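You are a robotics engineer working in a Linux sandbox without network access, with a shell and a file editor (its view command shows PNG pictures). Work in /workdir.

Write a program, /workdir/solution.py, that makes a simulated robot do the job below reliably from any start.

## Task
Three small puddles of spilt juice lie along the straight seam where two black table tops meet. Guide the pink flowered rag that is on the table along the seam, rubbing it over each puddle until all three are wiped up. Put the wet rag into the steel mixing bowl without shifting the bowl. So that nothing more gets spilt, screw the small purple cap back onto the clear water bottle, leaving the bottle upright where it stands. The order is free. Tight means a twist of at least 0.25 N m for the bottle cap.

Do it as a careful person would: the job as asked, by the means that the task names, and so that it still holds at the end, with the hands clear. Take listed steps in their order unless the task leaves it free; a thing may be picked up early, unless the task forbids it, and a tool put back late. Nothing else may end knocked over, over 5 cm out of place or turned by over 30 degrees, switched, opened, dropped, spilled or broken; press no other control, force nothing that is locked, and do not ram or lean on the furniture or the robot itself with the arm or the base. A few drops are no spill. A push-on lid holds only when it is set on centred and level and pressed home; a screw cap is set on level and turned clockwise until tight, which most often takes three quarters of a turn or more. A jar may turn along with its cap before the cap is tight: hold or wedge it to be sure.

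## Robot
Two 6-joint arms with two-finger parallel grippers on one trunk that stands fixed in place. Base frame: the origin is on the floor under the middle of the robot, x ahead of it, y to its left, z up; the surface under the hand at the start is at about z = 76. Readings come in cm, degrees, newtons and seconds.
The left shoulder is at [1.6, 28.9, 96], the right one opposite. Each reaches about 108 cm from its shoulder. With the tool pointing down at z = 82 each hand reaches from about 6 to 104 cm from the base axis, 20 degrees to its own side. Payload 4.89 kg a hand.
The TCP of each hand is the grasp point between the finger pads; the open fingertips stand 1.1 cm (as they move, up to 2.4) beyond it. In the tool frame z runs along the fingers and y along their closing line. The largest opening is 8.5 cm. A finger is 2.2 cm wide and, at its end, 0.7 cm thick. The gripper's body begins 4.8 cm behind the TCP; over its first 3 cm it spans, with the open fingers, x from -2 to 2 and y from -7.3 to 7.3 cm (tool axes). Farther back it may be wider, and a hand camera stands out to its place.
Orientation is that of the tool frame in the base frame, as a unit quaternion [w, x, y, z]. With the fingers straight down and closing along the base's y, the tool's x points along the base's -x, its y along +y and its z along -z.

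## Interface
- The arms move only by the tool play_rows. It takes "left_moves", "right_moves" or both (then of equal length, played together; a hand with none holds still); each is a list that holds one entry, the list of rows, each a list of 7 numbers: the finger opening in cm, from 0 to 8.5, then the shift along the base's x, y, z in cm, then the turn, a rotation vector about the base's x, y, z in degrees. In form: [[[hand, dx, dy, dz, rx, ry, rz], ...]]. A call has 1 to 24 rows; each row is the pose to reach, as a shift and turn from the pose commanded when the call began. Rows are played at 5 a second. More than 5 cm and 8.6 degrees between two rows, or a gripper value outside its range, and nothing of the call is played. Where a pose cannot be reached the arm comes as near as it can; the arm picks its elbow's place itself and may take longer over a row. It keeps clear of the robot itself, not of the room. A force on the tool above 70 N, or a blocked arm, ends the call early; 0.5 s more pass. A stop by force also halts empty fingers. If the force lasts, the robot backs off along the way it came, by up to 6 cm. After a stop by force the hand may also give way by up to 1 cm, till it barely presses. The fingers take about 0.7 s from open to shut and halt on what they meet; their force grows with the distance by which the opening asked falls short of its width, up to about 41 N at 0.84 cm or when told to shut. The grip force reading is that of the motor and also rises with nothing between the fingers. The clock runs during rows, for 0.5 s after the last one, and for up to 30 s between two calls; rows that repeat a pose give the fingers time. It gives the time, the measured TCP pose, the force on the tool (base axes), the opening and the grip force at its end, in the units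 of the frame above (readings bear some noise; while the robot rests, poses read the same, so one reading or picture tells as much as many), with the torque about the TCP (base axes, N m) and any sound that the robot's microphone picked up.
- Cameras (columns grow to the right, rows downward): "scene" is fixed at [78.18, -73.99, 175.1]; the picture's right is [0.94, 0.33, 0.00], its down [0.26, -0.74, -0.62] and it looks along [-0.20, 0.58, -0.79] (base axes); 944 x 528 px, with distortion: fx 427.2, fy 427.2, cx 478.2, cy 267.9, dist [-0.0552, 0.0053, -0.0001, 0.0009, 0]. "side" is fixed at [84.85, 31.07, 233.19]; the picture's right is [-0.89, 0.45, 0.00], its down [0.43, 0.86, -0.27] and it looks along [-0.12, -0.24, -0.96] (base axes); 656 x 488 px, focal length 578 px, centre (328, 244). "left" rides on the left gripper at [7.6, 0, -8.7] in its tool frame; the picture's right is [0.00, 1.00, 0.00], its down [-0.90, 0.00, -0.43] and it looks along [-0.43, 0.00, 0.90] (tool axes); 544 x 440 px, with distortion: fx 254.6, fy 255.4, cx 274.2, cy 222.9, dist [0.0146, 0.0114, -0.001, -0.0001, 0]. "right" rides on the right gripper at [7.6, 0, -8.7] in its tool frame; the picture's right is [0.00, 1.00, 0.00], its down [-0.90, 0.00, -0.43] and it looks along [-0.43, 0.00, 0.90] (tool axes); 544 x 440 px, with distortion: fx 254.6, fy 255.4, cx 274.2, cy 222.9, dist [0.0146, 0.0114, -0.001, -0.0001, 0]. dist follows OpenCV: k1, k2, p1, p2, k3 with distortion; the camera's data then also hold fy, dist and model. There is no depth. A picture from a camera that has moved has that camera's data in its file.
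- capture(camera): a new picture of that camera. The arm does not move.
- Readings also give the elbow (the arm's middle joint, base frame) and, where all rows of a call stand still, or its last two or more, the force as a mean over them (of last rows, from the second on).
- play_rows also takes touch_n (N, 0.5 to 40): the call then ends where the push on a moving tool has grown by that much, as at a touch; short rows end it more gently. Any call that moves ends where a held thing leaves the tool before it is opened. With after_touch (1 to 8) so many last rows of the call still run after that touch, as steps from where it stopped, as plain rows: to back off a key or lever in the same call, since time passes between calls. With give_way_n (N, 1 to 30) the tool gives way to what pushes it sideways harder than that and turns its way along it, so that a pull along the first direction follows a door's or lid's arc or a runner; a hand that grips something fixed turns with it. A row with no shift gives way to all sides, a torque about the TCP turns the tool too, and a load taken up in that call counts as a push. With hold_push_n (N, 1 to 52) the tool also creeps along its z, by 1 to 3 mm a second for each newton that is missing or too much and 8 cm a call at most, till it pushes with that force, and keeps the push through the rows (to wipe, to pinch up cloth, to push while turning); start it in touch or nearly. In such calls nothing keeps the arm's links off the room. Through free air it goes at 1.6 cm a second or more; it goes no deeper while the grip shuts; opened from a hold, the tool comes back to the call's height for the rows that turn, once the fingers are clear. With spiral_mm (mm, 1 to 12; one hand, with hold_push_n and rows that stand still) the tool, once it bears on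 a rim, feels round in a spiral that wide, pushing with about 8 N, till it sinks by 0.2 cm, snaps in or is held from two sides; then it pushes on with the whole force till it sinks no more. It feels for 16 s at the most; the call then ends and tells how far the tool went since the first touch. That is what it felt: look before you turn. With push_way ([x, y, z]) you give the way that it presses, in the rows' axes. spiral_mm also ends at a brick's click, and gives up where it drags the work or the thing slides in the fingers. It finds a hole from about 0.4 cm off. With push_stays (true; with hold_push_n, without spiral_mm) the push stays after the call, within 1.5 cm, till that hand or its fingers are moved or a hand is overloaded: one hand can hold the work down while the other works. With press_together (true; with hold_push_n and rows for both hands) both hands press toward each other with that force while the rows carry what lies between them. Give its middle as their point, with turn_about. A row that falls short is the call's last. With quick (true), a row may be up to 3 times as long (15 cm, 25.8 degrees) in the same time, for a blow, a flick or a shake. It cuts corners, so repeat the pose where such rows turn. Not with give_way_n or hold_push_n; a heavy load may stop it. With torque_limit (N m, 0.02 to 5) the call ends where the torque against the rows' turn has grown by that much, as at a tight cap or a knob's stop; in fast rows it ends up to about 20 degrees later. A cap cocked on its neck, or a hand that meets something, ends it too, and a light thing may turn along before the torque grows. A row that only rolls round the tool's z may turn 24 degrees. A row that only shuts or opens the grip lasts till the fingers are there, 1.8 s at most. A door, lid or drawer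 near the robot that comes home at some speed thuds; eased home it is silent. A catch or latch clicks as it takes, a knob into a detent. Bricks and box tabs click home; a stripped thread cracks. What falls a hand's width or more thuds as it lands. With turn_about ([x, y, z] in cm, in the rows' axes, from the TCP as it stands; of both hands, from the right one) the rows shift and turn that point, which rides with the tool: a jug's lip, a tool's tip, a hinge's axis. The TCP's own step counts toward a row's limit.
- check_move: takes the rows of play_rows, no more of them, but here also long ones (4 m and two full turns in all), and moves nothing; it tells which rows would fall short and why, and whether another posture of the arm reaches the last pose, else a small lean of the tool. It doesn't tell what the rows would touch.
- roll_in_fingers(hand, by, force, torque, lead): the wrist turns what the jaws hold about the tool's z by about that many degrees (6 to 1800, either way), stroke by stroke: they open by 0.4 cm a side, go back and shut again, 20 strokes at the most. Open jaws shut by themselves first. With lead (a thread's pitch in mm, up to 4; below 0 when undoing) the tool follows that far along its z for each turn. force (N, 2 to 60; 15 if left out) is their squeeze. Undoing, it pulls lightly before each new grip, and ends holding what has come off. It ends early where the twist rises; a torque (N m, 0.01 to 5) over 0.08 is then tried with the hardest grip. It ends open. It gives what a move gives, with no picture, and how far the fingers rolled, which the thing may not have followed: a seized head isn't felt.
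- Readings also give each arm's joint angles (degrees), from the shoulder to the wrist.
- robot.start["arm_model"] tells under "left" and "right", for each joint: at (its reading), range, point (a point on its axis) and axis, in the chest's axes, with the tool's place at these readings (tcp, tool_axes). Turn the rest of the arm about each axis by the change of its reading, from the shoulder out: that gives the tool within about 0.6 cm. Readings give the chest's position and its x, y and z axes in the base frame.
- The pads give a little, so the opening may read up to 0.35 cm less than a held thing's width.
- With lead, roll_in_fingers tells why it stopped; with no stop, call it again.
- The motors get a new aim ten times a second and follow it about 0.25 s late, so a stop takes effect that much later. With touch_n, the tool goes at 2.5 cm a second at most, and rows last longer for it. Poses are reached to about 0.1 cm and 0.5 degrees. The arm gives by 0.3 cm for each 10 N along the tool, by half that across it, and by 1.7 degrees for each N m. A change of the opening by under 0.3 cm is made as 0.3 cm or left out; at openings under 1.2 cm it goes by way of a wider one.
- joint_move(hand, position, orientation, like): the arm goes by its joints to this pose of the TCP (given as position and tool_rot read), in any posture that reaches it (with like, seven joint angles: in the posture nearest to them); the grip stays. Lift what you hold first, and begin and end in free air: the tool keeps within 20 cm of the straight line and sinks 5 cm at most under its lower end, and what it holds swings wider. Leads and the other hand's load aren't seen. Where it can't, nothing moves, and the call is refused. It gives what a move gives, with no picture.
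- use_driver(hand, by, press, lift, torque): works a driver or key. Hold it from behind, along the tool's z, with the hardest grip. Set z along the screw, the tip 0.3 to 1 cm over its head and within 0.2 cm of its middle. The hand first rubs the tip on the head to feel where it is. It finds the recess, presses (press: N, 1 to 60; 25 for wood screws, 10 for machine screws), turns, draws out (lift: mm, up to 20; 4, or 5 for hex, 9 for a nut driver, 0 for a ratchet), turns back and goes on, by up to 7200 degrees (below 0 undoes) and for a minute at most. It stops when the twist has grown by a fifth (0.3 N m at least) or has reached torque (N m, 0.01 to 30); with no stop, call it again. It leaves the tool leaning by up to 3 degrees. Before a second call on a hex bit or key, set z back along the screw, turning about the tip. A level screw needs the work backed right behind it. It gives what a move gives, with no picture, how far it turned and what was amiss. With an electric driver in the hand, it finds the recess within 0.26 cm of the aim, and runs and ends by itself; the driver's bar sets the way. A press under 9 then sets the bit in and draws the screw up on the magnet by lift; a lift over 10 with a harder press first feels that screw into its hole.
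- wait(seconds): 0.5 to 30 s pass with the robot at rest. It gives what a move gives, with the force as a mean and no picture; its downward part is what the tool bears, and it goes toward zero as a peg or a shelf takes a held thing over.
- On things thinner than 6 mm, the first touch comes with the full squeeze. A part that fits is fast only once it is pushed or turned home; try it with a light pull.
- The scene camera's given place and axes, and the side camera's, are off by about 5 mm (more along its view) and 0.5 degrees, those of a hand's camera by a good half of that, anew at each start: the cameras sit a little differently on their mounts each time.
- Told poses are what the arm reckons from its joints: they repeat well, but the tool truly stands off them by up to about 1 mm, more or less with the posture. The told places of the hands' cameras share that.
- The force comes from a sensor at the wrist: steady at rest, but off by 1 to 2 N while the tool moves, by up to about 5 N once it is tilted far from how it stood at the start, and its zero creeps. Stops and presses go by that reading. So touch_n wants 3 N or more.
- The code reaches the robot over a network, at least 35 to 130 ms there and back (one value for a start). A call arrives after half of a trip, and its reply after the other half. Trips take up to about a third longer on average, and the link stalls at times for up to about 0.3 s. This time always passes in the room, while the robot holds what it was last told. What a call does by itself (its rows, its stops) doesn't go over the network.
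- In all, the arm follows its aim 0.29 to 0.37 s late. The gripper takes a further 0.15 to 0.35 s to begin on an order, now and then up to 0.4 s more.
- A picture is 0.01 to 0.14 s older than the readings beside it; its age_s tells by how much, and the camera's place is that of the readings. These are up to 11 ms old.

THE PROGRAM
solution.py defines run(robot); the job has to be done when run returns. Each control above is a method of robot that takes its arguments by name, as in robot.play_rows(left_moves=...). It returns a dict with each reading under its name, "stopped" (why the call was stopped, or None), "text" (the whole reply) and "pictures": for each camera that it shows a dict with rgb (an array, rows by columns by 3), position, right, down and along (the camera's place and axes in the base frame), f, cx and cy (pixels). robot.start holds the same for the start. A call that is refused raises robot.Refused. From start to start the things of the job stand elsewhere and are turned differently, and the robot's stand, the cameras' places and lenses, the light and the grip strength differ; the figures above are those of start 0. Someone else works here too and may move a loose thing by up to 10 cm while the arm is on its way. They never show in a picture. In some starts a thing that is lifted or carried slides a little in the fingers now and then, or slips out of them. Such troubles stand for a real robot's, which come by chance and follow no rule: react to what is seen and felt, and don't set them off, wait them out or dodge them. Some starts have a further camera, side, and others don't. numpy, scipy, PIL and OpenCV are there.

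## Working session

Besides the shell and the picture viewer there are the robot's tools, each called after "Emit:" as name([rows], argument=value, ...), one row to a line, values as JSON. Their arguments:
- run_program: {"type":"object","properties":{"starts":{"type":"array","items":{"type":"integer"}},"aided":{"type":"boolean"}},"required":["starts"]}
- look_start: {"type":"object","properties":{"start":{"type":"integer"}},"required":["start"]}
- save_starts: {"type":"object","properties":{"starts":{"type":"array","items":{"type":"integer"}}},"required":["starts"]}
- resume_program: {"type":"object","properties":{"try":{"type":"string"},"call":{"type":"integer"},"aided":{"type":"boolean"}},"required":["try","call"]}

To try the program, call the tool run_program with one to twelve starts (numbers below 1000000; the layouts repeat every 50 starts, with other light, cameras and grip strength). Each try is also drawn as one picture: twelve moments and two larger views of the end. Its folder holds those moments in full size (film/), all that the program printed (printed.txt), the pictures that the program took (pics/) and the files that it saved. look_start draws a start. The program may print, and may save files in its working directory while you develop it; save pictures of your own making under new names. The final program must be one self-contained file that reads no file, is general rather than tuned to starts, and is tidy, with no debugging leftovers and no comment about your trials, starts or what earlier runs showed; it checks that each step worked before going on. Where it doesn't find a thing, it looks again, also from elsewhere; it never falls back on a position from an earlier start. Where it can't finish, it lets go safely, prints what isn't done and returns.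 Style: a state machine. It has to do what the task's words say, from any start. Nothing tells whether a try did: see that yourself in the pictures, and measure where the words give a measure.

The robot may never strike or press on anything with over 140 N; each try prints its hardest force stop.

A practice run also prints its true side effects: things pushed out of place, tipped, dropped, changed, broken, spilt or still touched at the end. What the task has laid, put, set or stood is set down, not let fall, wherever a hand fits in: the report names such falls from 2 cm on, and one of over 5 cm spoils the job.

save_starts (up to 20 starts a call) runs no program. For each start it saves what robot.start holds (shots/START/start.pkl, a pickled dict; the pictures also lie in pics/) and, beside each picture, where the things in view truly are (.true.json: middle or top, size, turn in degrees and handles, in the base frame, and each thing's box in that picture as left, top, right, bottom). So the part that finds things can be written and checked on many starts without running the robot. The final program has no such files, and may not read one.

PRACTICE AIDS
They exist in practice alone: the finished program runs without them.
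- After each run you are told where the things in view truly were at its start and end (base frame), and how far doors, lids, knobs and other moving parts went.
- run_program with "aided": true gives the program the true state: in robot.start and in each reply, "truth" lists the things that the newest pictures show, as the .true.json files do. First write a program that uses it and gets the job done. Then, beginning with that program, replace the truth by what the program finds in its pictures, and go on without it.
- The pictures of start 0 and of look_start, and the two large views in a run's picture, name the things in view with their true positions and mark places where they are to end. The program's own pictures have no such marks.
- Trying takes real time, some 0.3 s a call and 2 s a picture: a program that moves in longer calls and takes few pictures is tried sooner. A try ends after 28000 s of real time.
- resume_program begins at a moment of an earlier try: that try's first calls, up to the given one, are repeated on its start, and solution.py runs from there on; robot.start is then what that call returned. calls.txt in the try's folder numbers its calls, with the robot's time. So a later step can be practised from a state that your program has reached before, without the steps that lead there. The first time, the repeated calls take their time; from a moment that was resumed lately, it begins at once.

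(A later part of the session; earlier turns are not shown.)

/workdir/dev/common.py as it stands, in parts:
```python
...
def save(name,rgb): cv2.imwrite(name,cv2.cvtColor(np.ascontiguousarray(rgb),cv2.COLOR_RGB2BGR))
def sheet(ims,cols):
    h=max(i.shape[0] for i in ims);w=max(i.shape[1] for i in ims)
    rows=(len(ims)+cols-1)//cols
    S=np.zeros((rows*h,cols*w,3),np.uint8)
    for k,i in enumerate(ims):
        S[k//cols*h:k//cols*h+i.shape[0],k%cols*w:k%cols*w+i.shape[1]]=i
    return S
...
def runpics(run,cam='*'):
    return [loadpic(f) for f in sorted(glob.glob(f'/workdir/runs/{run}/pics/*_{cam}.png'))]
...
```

View /workdir/dev/a.png

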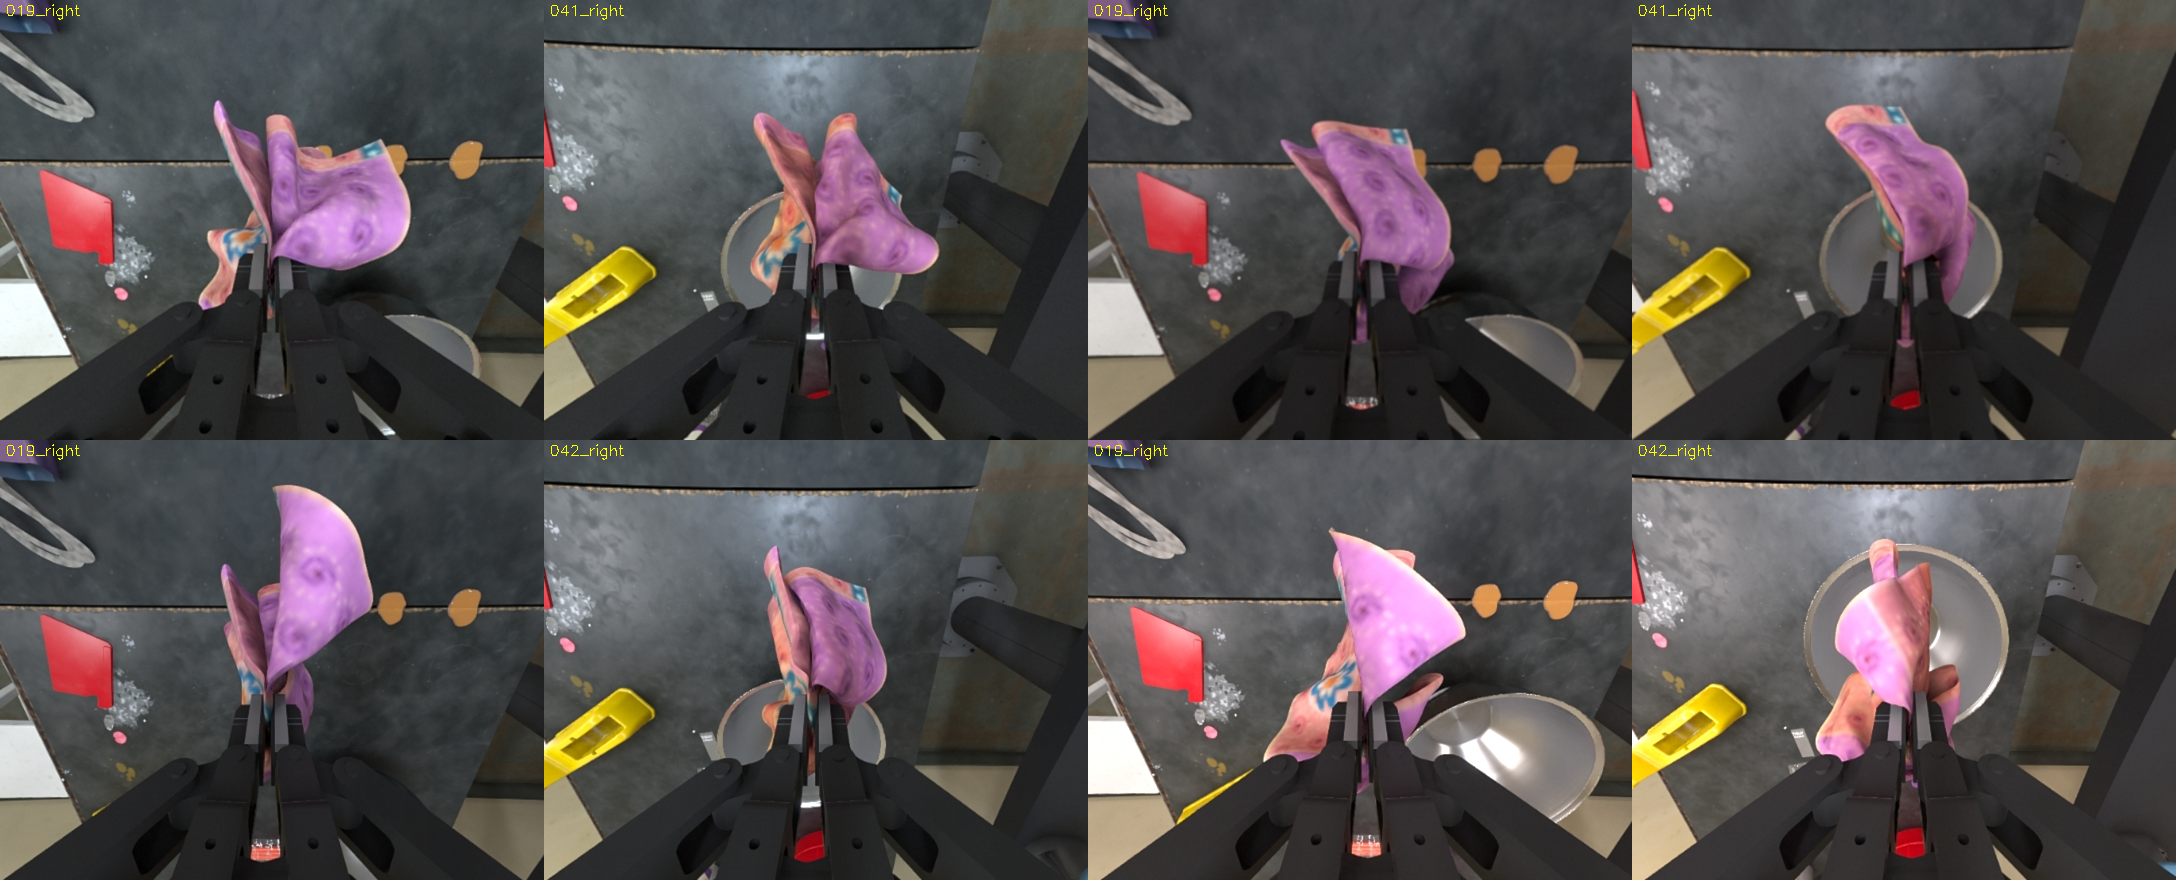

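```bash
cd /workdir; for s in 6 16; do echo START $s; grep -n -E "steel mixing|=====|STOP" runs/014_start$s/log.txt | sed -E "s/\(.spare flower[^)]*\)//; s/\(.water bottle[^)]*\)//" | awk '{k=$0; sub(/.*steel mixing/,"",k); if ($0 ~ /steel/) {if (k!=last) print; last=k} else if ($0 !~ /touch_n/) print}' | cut -c1-220 | head -60; done
```

```text
START 6
1:===== survey
3:[2] capture left  ('steel mixing', [66.6, 0.6, 82.2], -171.0, 0) 
4:===== take_rag
15:===== wipe
32:===== check_seam
36:===== wipe
52:===== check_seam
56:===== wipe
72:===== check_seam
76:===== wipe
92:===== check_seam
96:===== wipe
112:===== check_seam
116:===== wipe
132:===== check_seam
136:===== wipe
152:===== check_seam
156:===== wipe
172:===== check_seam
177:===== find_bottle
183:===== find_cap
188:===== shift_cap
192:[171] capture right  ('steel mixing', [66.6, 0.6, 82.2], -171.0, 0)  ('bottle cap', [62.0, 22.0, 76.7], 90.0, 0)
204:===== take_cap
209:[187] capture left  ('steel mixing', [66.9, -1.2, 82.2], -161.0, 0)  ('bottle cap', [48.9, -15.2, 76.7], 92.0, 0)
218:[196] capture left  ('steel mixing', [66.9, -1.2, 82.2], -161.0, 0)  ('bottle cap', [48.8, -15.2, 76.7], 92.0, 0)
220:===== aim_cap
223:[200] capture left  ('steel mixing', [66.9, -1.2, 82.2], -161.0, 0)  ('bottle cap', [92.0, 37.5, 101.2], 92.0, 0)
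225:[202] capture left  ('steel mixing', [66.9, -1.2, 82.2], -161.0, 0)  ('bottle cap', [92.1, 41.4, 101.2], 22.0, 0)
228:[204] capture left  ('steel mixing', [66.9, -1.2, 82.2], -161.0, 0)  ('bottle cap', [92.1, 41.3, 101.2], 66.0, 0)
231:[206] capture left  ('steel mixing', [66.9, -1.2, 82.2], -161.0, 0)  ('bottle cap', [92.0, 41.4, 101.2], 117.0, 0)
234:[208] capture left  ('steel mixing', [66.9, -1.2, 82.2], -161.0, 0)  ('bottle cap', [92.1, 41.4, 101.3], 162.0, 0)
237:===== seat_cap
252:===== start_thread
258:===== run_down
271:===== run_down
276:[241] 548.3 l 7x[1.5, 0.0, 0.0, 0.0, 0.0, 0.0, -35.0] {'hold_push_n': 20, 'torque_limit': 0.1} -> [92.22, 40.99, 102.27] yaw 130.3 lean [0.1, 0.3] F [0.4, -0.7, 2.9] T [0.03, 0.06, -0.03] w 1.44 g 0.1 STOP stopped in
280:===== tighten
START 16
1:===== survey
3:[2] capture left  ('steel mixing', [59.7, -14.9, 82.2], -175.0, 0) 
4:===== take_rag
15:===== wipe
32:===== check_seam
36:===== wipe
52:===== check_seam
55:[49] capture right  ('steel mixing', [60.1, -14.7, 82.2], -169.0, 0) 
56:===== wipe
72:===== check_seam
76:===== wipe
92:===== check_seam
96:===== wipe
112:===== check_seam
116:===== wipe
132:===== check_seam
136:===== wipe
152:===== check_seam
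156:===== wipe
172:===== check_seam
177:===== find_bottle
183:===== find_cap
188:===== shift_cap
192:[171] capture right  ('steel mixing', [60.1, -14.7, 82.2], -169.0, 0)  ('bottle cap', [57.0, 22.0, 76.7], 90.0, 0)
204:===== take_cap
209:[187] capture left  ('steel mixing', [60.1, -14.7, 82.2], -169.0, 0)  ('bottle cap', [48.8, 13.0, 76.7], 90.0, 0)
218:[196] capture left  ('steel mixing', [60.1, -14.7, 82.2], -169.0, 0)  ('bottle cap', [48.9, 13.0, 76.7], 90.0, 0)
220:===== aim_cap
223:[200] capture left  ('steel mixing', [60.1, -14.7, 82.2], -169.0, 0)  ('bottle cap', [87.0, 37.0, 101.2], 90.0, 0)
225:[202] capture left  ('steel mixing', [60.1, -14.7, 82.2], -169.0, 0)  ('bottle cap', [87.4, 41.4, 101.2], 21.0, 0)
228:[204] capture left  ('steel mixing', [60.1, -14.7, 82.2], -169.0, 0)  ('bottle cap', [87.4, 41.4, 101.2], 65.0, 1)
231:[206] capture left  ('steel mixing', [60.1, -14.7, 82.2], -169.0, 0)  ('bottle cap', [87.3, 41.4, 101.2], 115.0, 0)
234:[208] capture left  ('steel mixing', [60.1, -14.7, 82.2], -169.0, 0)  ('bottle cap', [87.3, 41.3, 101.2], 160.0, 0)
237:===== seat_cap
248:===== start_thread
254:===== run_down
268:===== run_down
273:[239] 537.7 l 7x[1.5, 0.0, 0.0, 0.0, 0.0, 0.0, -35.0] {'hold_push_n': 20, 'torque_limit': 0.1} -> [87.31, 41.04, 102.3] yaw 130.5 lean [0.1, 0.2] F [0.1, -0.4, 3.0] T [-0.03, -0.03, -0.01] w 1.48 g 0.3 STOP stopped i
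277:===== tighten
```

```bash
cd /workdir; awk '/===== find_bottle/{f=1} f' runs/014_start3/log.txt | sed 's/(.spare flower[^)]*)//; s/(.steel mixing[^)]*)//; s/(.water bottle[^)]*)//' | head -52 | cut -c1-200
```

```text
===== find_bottle
[159] capture left   
[160] capture scene   
[161] capture side   
[162] 396.1 l 12x[8.5, 44.03, -19.94, -11.98, -0.0, -0.18, 90.0]  -> [82.01, 21.93, 111.87] yaw 90.1 lean [-0.1, 0.2] F [1.7, -1.0, 0.7] T [0.14, 0.21, -0.02] w 8.53 g 0.1 
[163] capture left   
===== find_cap
[164] capture left   
[165] capture right   
[166] capture scene   
[167] capture side   
===== shift_cap
[168] 401.1 l 12x[8.5, -44.02, 20.07, 12.13, -0.25, 0.13, -90.08]  -> [37.97, 42.07, 124.09] yaw -0.5 lean [0.1, -0.2] F [1.7, 0.2, 0.1] T [-0.02, 0.21, -0.02] w 8.53 g 0.1 
[169] 405.6 r 15x[5.2, 14.02, 59.0, -20.95, -0.23, 0.11, 0.11]  -> [52.08, 17.0, 103.01] yaw -0.1 lean [-0.1, -0.1] F [-0.6, -0.5, -0.6] T [0.06, -0.09, -0.01] w 5.19 g 0.1 
[170] 408.2 r 5x[5.2, -0.04, 0.07, -19.01, 0.11, -0.11, 0.11]  -> [51.99, 17.12, 84.02] yaw -0.1 lean [0.3, -0.0] F [-0.5, 0.0, -0.8] T [0.01, -0.09, 0.0] w 5.19 g 0.0 
[171] capture right    ('bottle cap', [52.0, 17.0, 76.7], 90.0, 0)
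[172] 409.2 r 1x[5.2, 0.19, -0.09, -3.62, 0.0, 0.34, 0.11]  -> [52.13, 17.01, 80.41] yaw 0.5 lean [-0.3, 0.1] F [-0.5, -0.1, -0.2] T [0.04, -0.09, -0.01] w 5.19 g 0.1 
[173] 410.7 r 4x[5.2, 0.05, 0.02, -1.61, 0.0, 0.0, 0.0] {'touch_n': 3} -> [52.2, 17.08, 78.81] yaw 0.5 lean [-0.2, 0.1] F [-0.2, -0.4, -0.9] T [0.05, -0.04, -0.02] w 5.19 g 0.0 
[174] 412.7 r 10x[5.2, -0.02, -0.05, -1.91, 0.0, 0.0, 0.0] {'touch_n': 3} -> [52.2, 17.07, 78.09] yaw 0.5 lean [-0.2, 0.1] F [-1.0, -0.3, -0.2] T [0.01, -0.18, 0.0] w 5.19 g 0.4 STOP stopped in row 6 
[175] 413.6 r 1x[5.2, 0.0, 0.0, 0.42, 0.0, 0.0, 0.0]  -> [52.28, 17.04, 78.51] yaw 0.5 lean [-0.2, 0.2] F [-0.2, -0.5, -0.7] T [0.08, -0.05, -0.01] w 5.19 g 0.0 
[176] 416.0 r 4x[0.0, 0.0, 0.0, 0.0, 0.0, 0.0, 0.0]  -> [52.28, 17.04, 78.51] yaw 0.5 lean [-0.2, 0.2] F [-0.7, -0.7, -0.9] T [0.11, -0.11, -0.01] w 3.13 g 22.0 
[177] 418.5 r 9x[0.0, 0.0, 0.0, 17.0, 0.0, 0.0, 0.0]  -> [52.18, 17.0, 95.54] yaw 0.5 lean [-0.2, 0.1] F [-1.2, 0.0, -1.3] T [0.0, -0.19, -0.03] w 3.13 g 21.6 
[178] 422.4 r 16x[0.0, -13.18, -46.0, -0.03, -0.11, -0.23, -0.46]  -> [39.0, -28.99, 95.45] yaw -0.1 lean [-0.3, 0.0] F [-0.9, -0.3, -0.7] T [0.06, -0.13, 0.0] w 3.13 g 21.8 
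[179] 424.7 r 8x[0.0, 0.0, -0.01, -15.44, 0.0, 0.0, 0.0]  -> [39.0, -28.98, 80.03] yaw -0.1 lean [0.1, -0.1] F [-0.8, 0.2, -0.1] T [-0.03, -0.15, -0.01] w 3.13 g 22.0 
[180] 426.8 r 13x[0.0, 0.0, -0.02, -2.52, 0.0, 0.0, 0.0] {'touch_n': 3} -> [39.04, -28.99, 78.99] yaw -0.1 lean [-0.0, -0.2] F [-0.8, -0.5, 0.0] T [0.05, -0.15, -0.03] w 3.13 g 22.6 STOP stopped in ro
[181] 428.9 r 4x[5.2, 0.0, 0.0, 0.0, 0.0, 0.0, 0.0]  -> [39.03, -28.99, 79.0] yaw -0.1 lean [0.1, -0.1] F [-0.9, -0.7, 0.1] T [0.09, -0.15, -0.03] w 5.19 g 0.2 
[182] 430.0 r 2x[5.2, 0.0, 0.0, 6.0, 0.0, 0.0, 0.0]  -> [39.03, -29.01, 85.02] yaw -0.1 lean [0.1, -0.1] F [-1.1, -0.8, -0.7] T [0.12, -0.16, -0.03] w 5.19 g 0.0 
===== take_cap
[183] 431.5 r 4x[5.2, 0.0, 0.0, 17.98, 0.0, 0.0, 0.0]  -> [38.99, -29.05, 102.99] yaw -0.1 lean [0.2, -0.1] F [-0.8, -0.3, -0.9] T [0.02, -0.14, -0.01] w 5.19 g 0.1 
[184] 433.6 r 6x[5.2, -1.0, -12.95, 21.01, 0.11, 0.23, 0.11]  -> [38.01, -41.91, 124.03] yaw -0.1 lean [0.0, 0.1] F [-1.0, 0.5, -0.6] T [-0.04, -0.14, -0.01] w 5.19 g 0.0 
[185] 437.8 l 17x[5.2, 1.03, -71.06, -21.11, 0.11, -0.23, 0.23]  -> [38.95, -29.0, 103.01] yaw -0.2 lean [0.1, 0.1] F [1.5, -0.6, 0.0] T [0.07, 0.22, -0.03] w 5.25 g 0.1 
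[186] 439.5 l 5x[5.2, 0.05, 0.0, -19.01, -0.11, 0.11, 0.23]  -> [39.06, -29.05, 83.99] yaw 0.3 lean [-0.1, 0.2] F [1.3, -0.4, 1.2] T [0.06, 0.17, 0.0] w 5.25 g 0.1 
[187] capture left    ('bottle cap', [38.4, -29.7, 77.9], 105.0, 20)
===== find_cap
[188] capture left    ('bottle cap', [38.4, -29.7, 77.9], 105.0, 20)
[189] capture right    ('bottle cap', [38.4, -29.7, 77.9], 105.0, 20)
[190] capture scene    ('bottle cap', [38.4, -29.7, 77.9], 105.0, 20)
[191] capture side    ('bottle cap', [38.4, -29.7, 77.9], 105.0, 20)
[192] 441.9 l 5x[5.2, 0.0, 0.0, 19.01, 0.0, 0.0, 0.0]  -> [39.05, -29.01, 103.03] yaw 0.3 lean [0.1, -0.1] F [1.4, -0.7, 0.1] T [0.11, 0.16, -0.02] w 5.25 g 0.1 
[193] 444.8 l 11x[5.2, 11.94, 46.01, 12.97, 0.11, 0.11, -0.34]  -> [50.96, 17.04, 115.96] yaw -0.2 lean [-0.3, -0.2] F [1.8, -0.4, -0.3] T [0.05, 0.22, -0.02] w 5.25 g 0.1 
[194] capture left   
[195] capture scene   
[196] capture side   
===== shift_cap
[197] 448.7 l 7x[5.2, -12.97, 24.96, 8.04, 0.23, -0.34, 0.23]  -> [38.0, 41.92, 123.95] yaw 0.2 lean [0.1, 0.0] F [1.0, -0.6, 0.7] T [0.09, 0.12, -0.02] w 5.25 g 0.2 
[198] 450.8 r 7x[5.2, 0.39, 18.61, -21.01, -0.21, -0.14, 15.11]  -> [38.39, -23.34, 103.01] yaw 15.1 lean [0.1, -0.5] F [-0.8, -0.5, -0.3] T [0.06, -0.13, -0.02] w 5.19 g 0.0 
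[199] 452.5 r 5x[5.2, 0.04, 0.01, -19.01, 0.45, 0.06, -0.06]  -> [38.42, -23.36, 84.0] yaw 15.1 lean [-0.0, 0.1] F [-0.8, -0.9, -0.4] T [0.14, -0.12, -0.02] w 5.19 g 0.0 
[200] capture right    ('bottle cap', [38.4, -29.7, 77.9], 105.0, 20)
===== find_cap
[201] capture left    ('bottle cap', [38.4, -29.7, 77.9], 105.0, 20)
[202] capture right    ('bottle cap', [38.4, -29.7, 77.9], 105.0, 20)
[203] capture scene    ('bottle cap', [38.4, -29.7, 77.9], 105.0, 20)
```

```bash
cd /workdir; sed -n 188,222p runs/014_start6/log.txt | sed 's/(.spare flower[^)]*)//; s/(.water bottle[^)]*)//' | cut -c1-220; sed -n 36,56p runs/014_start16/log.txt | cut -c1-220; ls runs/014_start6/film; cat runs/014_start6/printed.txt
```

```text
===== shift_cap
[168] 415.4 l 13x[8.5, -52.47, 14.46, 11.94, 9.05, 6.5, -89.83]  -> [37.98, 41.96, 123.95] yaw -0.0 lean [0.0, 0.0] F [0.1, -0.2, 0.0] T [0.02, 0.04, -0.01] w 8.52 g 0.0 
[169] 419.6 r 17x[5.2, 24.83, 64.81, -20.95, 2.6, -3.2, 45.1]  -> [62.84, 22.81, 103.11] yaw 44.9 lean [1.9, 3.1] F [-0.8, 0.2, 0.3] T [0.0, -0.12, -0.02] w 5.23 g 0.2 
[170] 421.4 r 5x[5.2, 0.05, 0.03, -19.26, -10.88, 9.75, 0.17]  -> [62.93, 22.83, 83.77] yaw 44.9 lean [-7.8, -7.4] F [0.9, 0.2, -0.2] T [-0.04, 0.12, 0.02] w 5.23 g 0.1 
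[171] capture right  ('steel mixing', [66.6, 0.6, 82.2], -171.0, 0)  ('bottle cap', [62.0, 22.0, 76.7], 90.0, 0)
[172] 422.5 r 1x[5.2, -0.32, -0.64, -3.4, -1.0, 0.66, 0.14]  -> [62.64, 22.17, 80.44] yaw 45.3 lean [-8.2, -8.4] F [0.5, 0.2, -0.2] T [-0.01, 0.09, 0.0] w 5.23 g 0.1 
[173] 424.1 r 4x[5.2, -0.03, 0.02, -1.67, 0.0, 0.0, 0.0] {'touch_n': 3} -> [62.61, 22.18, 78.75] yaw 45.3 lean [-8.2, -8.4] F [0.9, 0.4, 0.3] T [-0.05, 0.13, 0.01] w 5.23 g 0.1 
[174] 425.6 r 10x[5.2, 0.0, 0.01, -1.88, 0.0, 0.0, 0.0] {'touch_n': 3} -> [62.59, 22.18, 78.22] yaw 45.3 lean [-8.2, -8.4] F [0.6, 0.8, 1.4] T [-0.09, 0.08, 0.03] w 5.23 g 0.5 STOP stopped in row 5 (right hand): the forc
[175] 426.6 r 1x[5.2, 0.0, 0.0, 0.42, 0.0, 0.0, 0.0]  -> [62.59, 22.18, 78.64] yaw 45.3 lean [-8.2, -8.4] F [0.9, 0.6, -0.4] T [-0.1, 0.16, -0.01] w 5.23 g 0.0 
[176] 428.7 r 4x[0.0, 0.0, 0.0, 0.0, 0.0, 0.0, 0.0]  -> [62.59, 22.18, 78.63] yaw 45.3 lean [-8.2, -8.4] F [0.8, 0.4, -0.4] T [-0.08, 0.15, -0.02] w 3.07 g 39.6 
[177] 430.7 r 9x[0.0, 0.0, 0.0, 17.0, 0.0, 0.0, 0.0]  -> [62.5, 22.05, 88.96] yaw 45.3 lean [-8.2, -8.2] F [0.5, 0.6, -0.7] T [-0.08, 0.1, 0.01] w 3.07 g 39.9  right hand out of reach, approached as far as the arm can: r
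[178] 434.3 r 14x[0.0, -13.26, -36.81, 6.67, -0.24, 0.21, -0.29]  -> [49.19, -14.72, 95.69] yaw 45.0 lean [-8.6, -8.2] F [0.7, 1.1, 0.0] T [-0.16, 0.13, 0.02] w 3.07 g 40.2 
[179] 436.6 r 8x[0.0, 0.05, -0.04, -15.56, 0.0, 0.0, 0.0]  -> [49.23, -14.74, 80.07] yaw 45.0 lean [-8.6, -8.2] F [0.7, 0.6, 0.2] T [-0.08, 0.11, 0.01] w 3.07 g 40.2 
[180] 439.3 r 13x[0.0, 0.01, -0.02, -2.44, 0.0, 0.0, 0.0] {'touch_n': 3} -> [49.28, -14.79, 78.62] yaw 45.0 lean [-8.6, -8.2] F [0.8, 0.7, 0.8] T [-0.05, 0.11, 0.02] w 3.07 g 40.4 STOP stopped in row 10 (right hand): the
[181] 441.4 r 4x[5.2, 0.0, 0.0, 0.0, 0.0, 0.0, 0.0]  -> [49.28, -14.79, 78.61] yaw 45.0 lean [-8.6, -8.2] F [0.8, 0.5, 0.3] T [-0.05, 0.12, 0.02] w 5.23 g 0.1 
[182] 442.6 r 2x[5.2, 0.0, 0.0, 6.0, 0.0, 0.0, 0.0]  -> [49.29, -14.78, 84.66] yaw 44.9 lean [-8.5, -8.2] F [0.7, 0.8, -0.4] T [-0.12, 0.13, 0.0] w 5.23 g 0.0 
===== take_cap
[183] 444.3 r 5x[5.2, 0.0, 0.0, 18.34, 0.0, 0.0, 0.0]  -> [49.23, -14.79, 102.93] yaw 44.9 lean [-8.5, -8.2] F [0.9, 0.5, -0.3] T [-0.08, 0.16, -0.01] w 5.23 g 0.0 
[184] 446.9 r 9x[5.2, -11.23, -27.22, 21.07, 4.48, -11.31, -44.77]  -> [38.02, -41.94, 124.0] yaw 0.1 lean [-0.1, -0.1] F [0.2, 0.5, 0.0] T [-0.09, 0.06, -0.01] w 5.23 g 0.1 
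[185] 451.4 l 14x[5.2, 10.98, -56.96, -20.96, 0.0, -0.11, -0.11]  -> [49.05, -14.98, 103.06] yaw 0.1 lean [0.0, 0.0] F [-0.6, 0.0, -0.3] T [0.01, -0.05, -0.01] w 5.23 g 0.0 
[186] 454.1 l 5x[5.2, -0.05, -0.02, -19.06, 0.0, 0.0, -0.11]  -> [48.94, -15.02, 83.96] yaw 0.1 lean [0.0, 0.0] F [-0.1, 0.2, 0.4] T [-0.03, -0.02, 0.0] w 5.23 g 0.1 
[187] capture left  ('steel mixing', [66.9, -1.2, 82.2], -161.0, 0)  ('bottle cap', [48.9, -15.2, 76.7], 92.0, 0)
[188] 455.1 l 1x[5.2, -0.15, -0.13, -3.56, 0.0, 0.0, -0.11]  -> [48.74, -15.12, 80.4] yaw -0.3 lean [0.0, 0.0] F [-0.2, 0.0, -0.4] T [0.0, 0.01, 0.01] w 5.23 g 0.1 
[189] 456.7 l 4x[5.2, 0.05, -0.03, -1.6, 0.0, 0.0, 0.0] {'touch_n': 3} -> [48.83, -15.21, 78.82] yaw -0.3 lean [-0.0, -0.1] F [-0.1, 0.1, -0.1] T [-0.01, 0.01, 0.0] w 5.23 g 0.1 
[190] 458.5 l 10x[5.2, -0.04, 0.06, -1.92, 0.0, 0.0, 0.0] {'touch_n': 3} -> [48.8, -15.2, 78.06] yaw -0.3 lean [0.0, 0.0] F [0.0, 0.1, 0.5] T [-0.01, 0.01, 0.0] w 5.23 g 0.2 STOP stopped in row 6 (left hand): the force o
[191] 459.4 l 1x[5.2, 0.0, 0.0, 0.42, 0.0, 0.0, 0.0]  -> [48.8, -15.18, 78.45] yaw -0.3 lean [-0.0, -0.1] F [0.0, -0.4, -0.4] T [0.06, 0.03, -0.01] w 5.23 g 0.0 
[192] 461.6 l 4x[0.0, 0.0, 0.0, 0.0, 0.0, 0.0, 0.0]  -> [48.8, -15.18, 78.46] yaw -0.3 lean [-0.0, -0.1] F [0.0, -0.4, -0.5] T [0.06, 0.04, -0.01] w 3.07 g 39.9 
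[193] 463.7 l 4x[4.2, 0.0, 0.0, 0.0, 0.0, 0.0, 0.0]  -> [48.8, -15.18, 78.46] yaw -0.3 lean [-0.0, -0.1] F [0.1, -0.4, -0.3] T [0.07, 0.05, -0.01] w 4.2 g 0.0 
[194] 466.9 l 12x[4.2, -0.0, -0.0, 0.0, 0.09, 0.09, 90.34]  -> [48.79, -15.18, 78.45] yaw 90.0 lean [0.0, 0.0] F [0.2, 0.2, -0.1] T [-0.04, 0.05, -0.02] w 4.2 g 0.1 
[195] 469.2 l 4x[0.0, 0.0, 0.0, 0.0, 0.0, 0.0, 0.0]  -> [48.79, -15.18, 78.45] yaw 90.0 lean [0.0, 0.0] F [0.3, 0.4, 0.0] T [-0.07, 0.05, -0.02] w 3.05 g 39.8 
[196] capture left  ('steel mixing', [66.9, -1.2, 82.2], -161.0, 0)  ('bottle cap', [48.8, -15.2, 76.7], 92.0, 0)
[197] 470.6 l 3x[0.0, 0.0, 0.0, 4.0, 0.0, 0.0, 0.0]  -> [48.76, -15.18, 82.44] yaw 90.0 lean [0.0, 0.0] F [-0.1, 0.2, -0.7] T [-0.03, 0.01, -0.01] w 3.05 g 40.0 
===== aim_cap
[198] 472.6 l 6x[0.0, 0.0, 0.0, 20.56, 0.0, 0.0, 0.0]  -> [48.79, -15.15, 103.03] yaw 90.0 lean [0.0, 0.0] F [-0.1, 0.1, -0.7] T [-0.04, 0.03, -0.02] w 3.05 g 40.4 
[199] 477.4 l 20x[0.0, 43.21, 52.65, -0.08, 0.0, 0.0, -0.0]  -> [92.0, 37.52, 102.96] yaw 90.0 lean [0.0, 0.0] F [-0.2, -0.2, 0.1] T [0.02, 0.0, -0.02] w 3.05 g 40.1 
===== wipe
[32] 75.0 r 6x[0.0, 16.55, -14.1, -6.97, 0.0, 0.16, -0.0]  -> [76.08, -34.71, 102.98] yaw 90.0 lean [-0.3, 0.3] F [-0.9, -0.2, -0.2] T [0.04, -0.14, -0.01] w 0.29 g 13.7 
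[33] capture right ('spare flower', [76.0, -34.5, 97.1], None, None) ('steel mixing', [59.7, -14.9, 82.2], -175.0, 0) ('water bottle', [87.2, 41.1, 87.8], 38.0, 0)
[34] capture scene ('spare flower', [76.4, -34.4, 97.2], None, None) ('steel mixing', [59.7, -14.9, 82.2], -175.0, 0) ('water bottle', [87.2, 41.1, 87.8], 38.0, 0)
[35] 77.6 r 7x[0.0, 0.02, 0.02, -21.48, -0.32, -0.32, -0.0]  -> [76.13, -34.7, 81.58] yaw 90.0 lean [0.2, -0.1] F [-0.6, -0.1, -0.1] T [0.02, -0.08, 0.0] w 0.29 g 13.7 
[36] 79.7 r 6x[0.0, -0.03, 0.01, -5.58, 0.0, 0.0, 0.0] {'touch_n': 4} -> [76.22, -34.69, 78.97] yaw 90.0 lean [0.2, -0.1] F [-0.1, -0.5, 1.4] T [0.04, -0.03, -0.02] w 0.29 g 13.7 STOP stopped in row 4 (right hand): the f
[37] 85.0 r 23x[0.0, -33.26, 0.11, 0.0, 0.0, 0.0, 0.0] {'hold_push_n': 8} -> [42.98, -34.6, 78.76] yaw 90.2 lean [0.8, -0.2] F [2.6, 0.2, 8.3] T [-0.02, -0.18, 0.02] w 0.29 g 13.8 
[38] 90.3 r 23x[0.0, 33.12, -0.09, 0.0, 0.0, 0.0, 0.0] {'hold_push_n': 8} -> [75.85, -34.66, 78.78] yaw 90.0 lean [0.2, -0.2] F [-3.4, -1.0, 8.0] T [0.07, -0.03, 0.0] w 0.29 g 13.7 
[39] 91.5 r 2x[0.0, 0.24, -1.53, 0.0, 0.0, 0.0, 0.0] {'hold_push_n': 8} -> [76.22, -36.09, 78.78] yaw 90.1 lean [0.3, 0.0] F [-1.1, 2.5, 7.4] T [0.08, -0.03, 0.0] w 0.29 g 13.9 
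[40] 96.8 r 23x[0.0, -33.26, 0.01, 0.0, 0.0, 0.0, 0.0] {'hold_push_n': 8} -> [43.08, -36.19, 78.74] yaw 90.0 lean [0.8, -0.2] F [3.1, -0.2, 8.2] T [0.05, -0.1, 0.0] w 0.29 g 13.6 
[41] 98.1 r 3x[0.0, -0.11, 3.11, 0.0, 0.0, 0.0, 0.0] {'hold_push_n': 8} -> [42.85, -33.2, 78.74] yaw 90.0 lean [0.5, -0.5] F [-1.2, -4.0, 8.7] T [0.0, -0.14, -0.01] w 0.29 g 14.1 
[42] 103.4 r 23x[0.0, 33.25, 0.01, 0.0, 0.0, 0.0, 0.0] {'hold_push_n': 8} -> [76.01, -33.08, 78.79] yaw 90.0 lean [0.1, -0.4] F [-4.1, -1.0, 7.8] T [0.03, -0.13, -0.01] w 0.29 g 13.4 
[43] 104.5 r 2x[0.0, 0.09, -1.61, 0.0, 0.0, 0.0, 0.0] {'hold_push_n': 8} -> [76.21, -34.51, 78.77] yaw 90.0 lean [0.4, -0.1] F [-0.4, 2.7, 7.9] T [0.1, -0.07, 0.01] w 0.29 g 14.3 
[44] 109.8 r 23x[0.0, -33.25, -0.07, 0.0, 0.0, 0.0, 0.0] {'hold_push_n': 8} -> [42.99, -34.74, 78.73] yaw 90.0 lean [0.7, -0.4] F [3.8, -0.5, 8.5] T [0.06, -0.02, 0.01] w 0.29 g 14.4 
[45] 115.1 r 23x[0.0, 33.11, 0.05, 0.0, 0.0, 0.0, 0.0] {'hold_push_n': 8} -> [75.93, -34.73, 78.76] yaw 90.0 lean [0.1, -0.4] F [-3.4, -1.2, 7.1] T [0.07, -0.06, -0.01] w 0.29 g 14.0 
[46] 117.0 r 6x[0.0, 0.0, 0.0, 20.0, 0.0, 0.0, 0.0]  -> [76.0, -34.68, 98.41] yaw 90.0 lean [0.3, -0.3] F [-0.2, -1.1, -1.1] T [0.14, -0.04, 0.0] w 0.29 g 14.3 
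===== check_seam
[47] 118.2 r 2x[0.0, 0.0, 0.0, 4.59, 0.0, 0.0, 0.0]  -> [75.99, -34.66, 103.0] yaw 90.0 lean [0.2, -0.3] F [-0.2, -0.2, -0.8] T [0.02, -0.02, -0.01] w 0.29 g 13.6 
[48] 120.1 r 6x[0.0, -16.42, 14.03, 7.0, 0.32, 0.16, -0.0]  -> [59.56, -20.69, 110.03] yaw 89.8 lean [-0.0, -0.2] F [0.4, -0.6, -0.5] T [0.08, 0.05, 0.0] w 0.29 g 13.6 
[49] capture right ('spare flower', [60.0, -20.5, 104.4], None, None) ('steel mixing', [60.1, -14.7, 82.2], -169.0, 0) ('water bottle', [87.2, 41.1, 87.8], 38.0, 0)
===== wipe
00_0s.png
01_28s.png
02_62s.png
03_85s.png
04_122s.png
05_162s.png
06_217s.png
07_264s.png
08_358s.png
09_411s.png
10_541s.png
11_586s.png
Giving up at WIPE: it failed again and again
Not done: the puddles are not wiped up; the rag is not in the bowl
```

View /workdir/runs/014_start6/film.png

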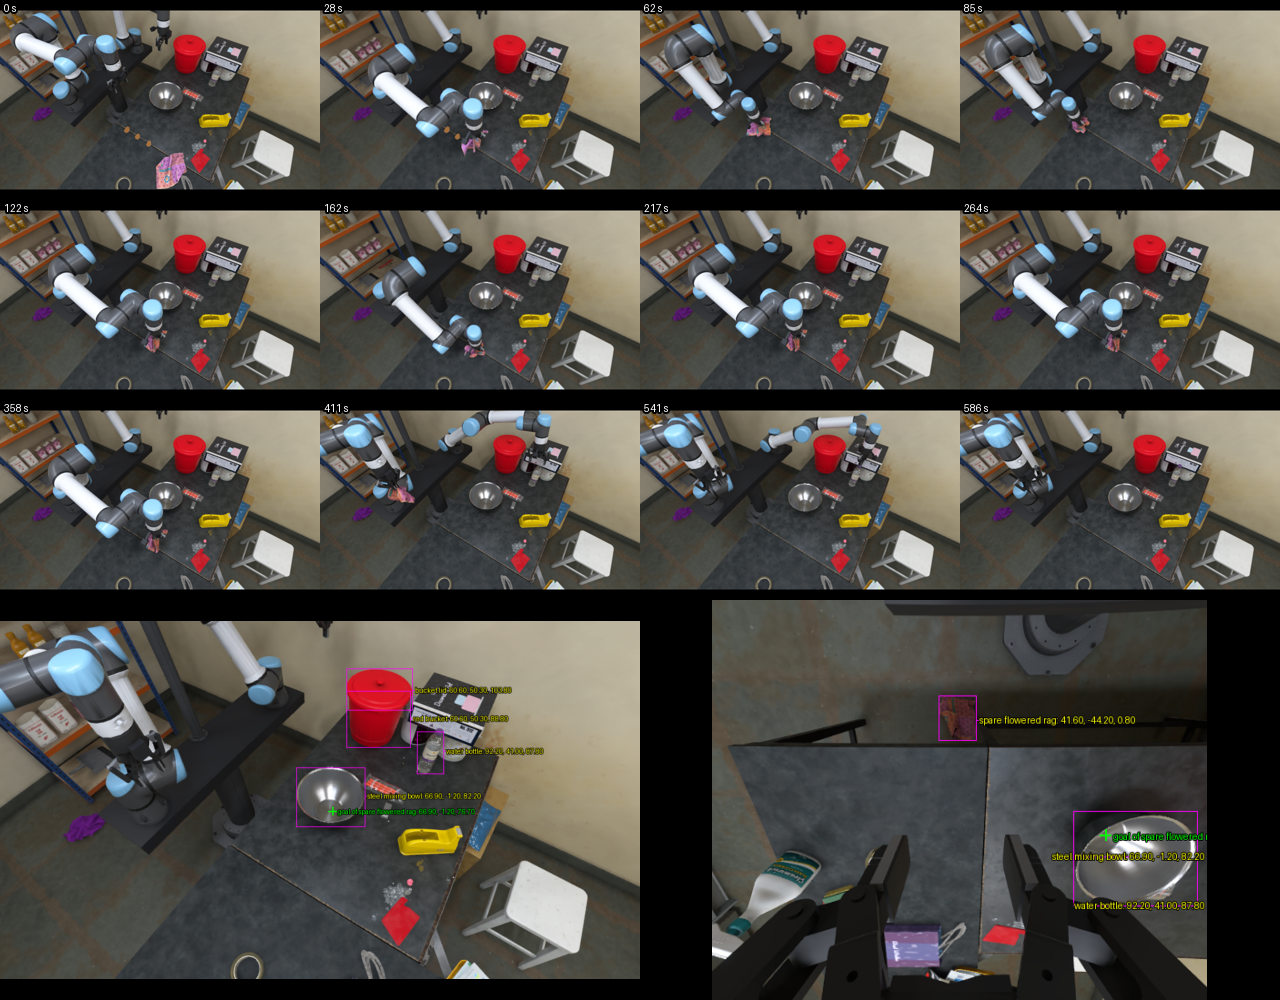

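```bash
cd /workdir; ls -l --time-style=full-iso runs/014_start*/film.png runs/014_start*/log.txt; ls -l --time-style=full-iso runs/014_start16/pics/*.png | awk '{print $7,$9}' | sed -n '1,8p;28,60p'; head -5 runs/014_start16/calls.txt; grep -h -E "^(fit|bottle|peck|twists|run down)" runs/014_start6/log.txt runs/014_start16/log.txt
```

```text
-rw-r--r-- 1 agent agent 1345579 1970-01-01 00:00:00.000000000 +0000 runs/014_start0/film.png
-rw-r--r-- 1 agent agent   55998 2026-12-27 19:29:31.005726027 +0000 runs/014_start0/log.txt
-rw-r--r-- 1 agent agent 1465176 1970-01-01 00:00:00.000000000 +0000 runs/014_start16/film.png
-rw-r--r-- 1 agent agent   48233 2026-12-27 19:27:39.192016312 +0000 runs/014_start16/log.txt
-rw-r--r-- 1 agent agent 1361999 1970-01-01 00:00:00.000000000 +0000 runs/014_start3/film.png
-rw-r--r-- 1 agent agent   52439 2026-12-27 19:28:36.501052869 +0000 runs/014_start3/log.txt
-rw-r--r-- 1 agent agent 1375708 1970-01-01 00:00:00.000000000 +0000 runs/014_start6/film.png
-rw-r--r-- 1 agent agent   49348 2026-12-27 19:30:43.349296807 +0000 runs/014_start6/log.txt
00:00:00.000000000 runs/014_start16/pics/000_left.png
00:00:00.000000000 runs/014_start16/pics/000_right.png
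00:00:00.000000000 runs/014_start16/pics/000_scene.png
00:00:00.000000000 runs/014_start16/pics/000_side.png
00:00:00.000000000 runs/014_start16/pics/002_left.png
00:00:00.000000000 runs/014_start16/pics/005_right.png
00:00:00.000000000 runs/014_start16/pics/008_right.png
00:00:00.000000000 runs/014_start16/pics/019_right.png
00:00:00.000000000 runs/014_start16/pics/171_right.png
00:00:00.000000000 runs/014_start16/pics/173_right.png
00:00:00.000000000 runs/014_start16/pics/174_scene.png
00:00:00.000000000 runs/014_start16/pics/191_right.png
00:00:00.000000000 runs/014_start16/pics/193_left.png
00:00:00.000000000 runs/014_start16/pics/194_scene.png
00:00:00.000000000 runs/014_start16/pics/195_side.png
00:00:00.000000000 runs/014_start16/pics/197_left.png
00:00:00.000000000 runs/014_start16/pics/198_left.png
00:00:00.000000000 runs/014_start16/pics/199_right.png
00:00:00.000000000 runs/014_start16/pics/200_scene.png
00:00:00.000000000 runs/014_start16/pics/201_side.png
00:00:00.000000000 runs/014_start16/pics/205_right.png
00:00:00.000000000 runs/014_start16/pics/222_left.png
00:00:00.000000000 runs/014_start16/pics/232_left.png
00:00:00.000000000 runs/014_start16/pics/236_left.png
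00:00:00.000000000 runs/014_start16/pics/238_left.png
00:00:00.000000000 runs/014_start16/pics/240_left.png
00:00:00.000000000 runs/014_start16/pics/242_left.png
00:00:00.000000000 runs/014_start16/pics/244_left.png
1 2.2 s play_rows
2 2.3 s capture
3 5.3 s play_rows
4 5.4 s capture
5 7.2 s play_rows
fit 20.0 [92.4   41.092] [277.265 270.773  57.541] [276.421 271.535  60.712]
fit 65.0 [92.224 41.301] [276.421 270.905  59.017] [276.421 271.535  60.712]
fit 115.0 [91.94 41.26] [276.36  270.852  59.405] [276.421 271.535  60.712]
fit 160.0 [91.806 41.017] [275.689 271.979  59.85 ] [276.421 271.535  60.712]
bottle [92.118 40.962 -0.33   0.041] [ 0.014  0.021 -0.004 -0.023  0.002 -0.017 -0.012  0.019] [0.003 0.    2.39 ] 76.06
peck [ 0. -0.] [-0.036  0.016  0.   ]
peck [ 0.04 -0.02] [ 0.034  0.006 -0.79 ]
run down 220.2637103379758 0.05
run down 250.14777171166924 0.0
twists [0.21 0.29 0.28 0.28 0.2  0.26 0.25]
fit 20.0 [87.355 40.981] [273.754 269.832  60.15 ] [273.871 272.241  65.544]
fit 65.0 [87.331 41.066] [272.574 270.177  61.677] [273.871 272.241  65.544]
fit 115.0 [87.326 41.045] [272.633 270.078  61.944] [273.871 272.241  65.544]
fit 160.0 [87.312 41.052] [272.302 271.267  62.37 ] [273.871 272.241  65.544]
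bottle [87.317 41.02  -0.027 -0.023] [-0.006  0.026  0.018 -0.032  0.     0.008 -0.012 -0.002] [-0.016  0.     2.44 ] 76.06
peck [ 0. -0.] [-0.053 -0.02  -0.76 ]
run down 219.7930359581531 0.03
run down 249.2993752422174 -0.02
twists [0.22 0.29 0.32]
```

```bash
cd /workdir/dev; python3 - <<'E'
from common import *
ims=[]
for r in ('014_start0','014_start6','014_start16'):
    P=runpics(r,'left')
    for p in (P[-6],P[-5],P[-4],P[-1]):
        im=cv2.resize(p['rgb'][215:335,205:325],None,fx=4,fy=4,interpolation=cv2.INTER_CUBIC).copy()
        cv2.putText(im,r+' '+p['name'],(5,15),0,0.5,(255,255,0));ims.append(im)
save('a.png',sheet(ims,4))
E
```

```text
(no output)
```

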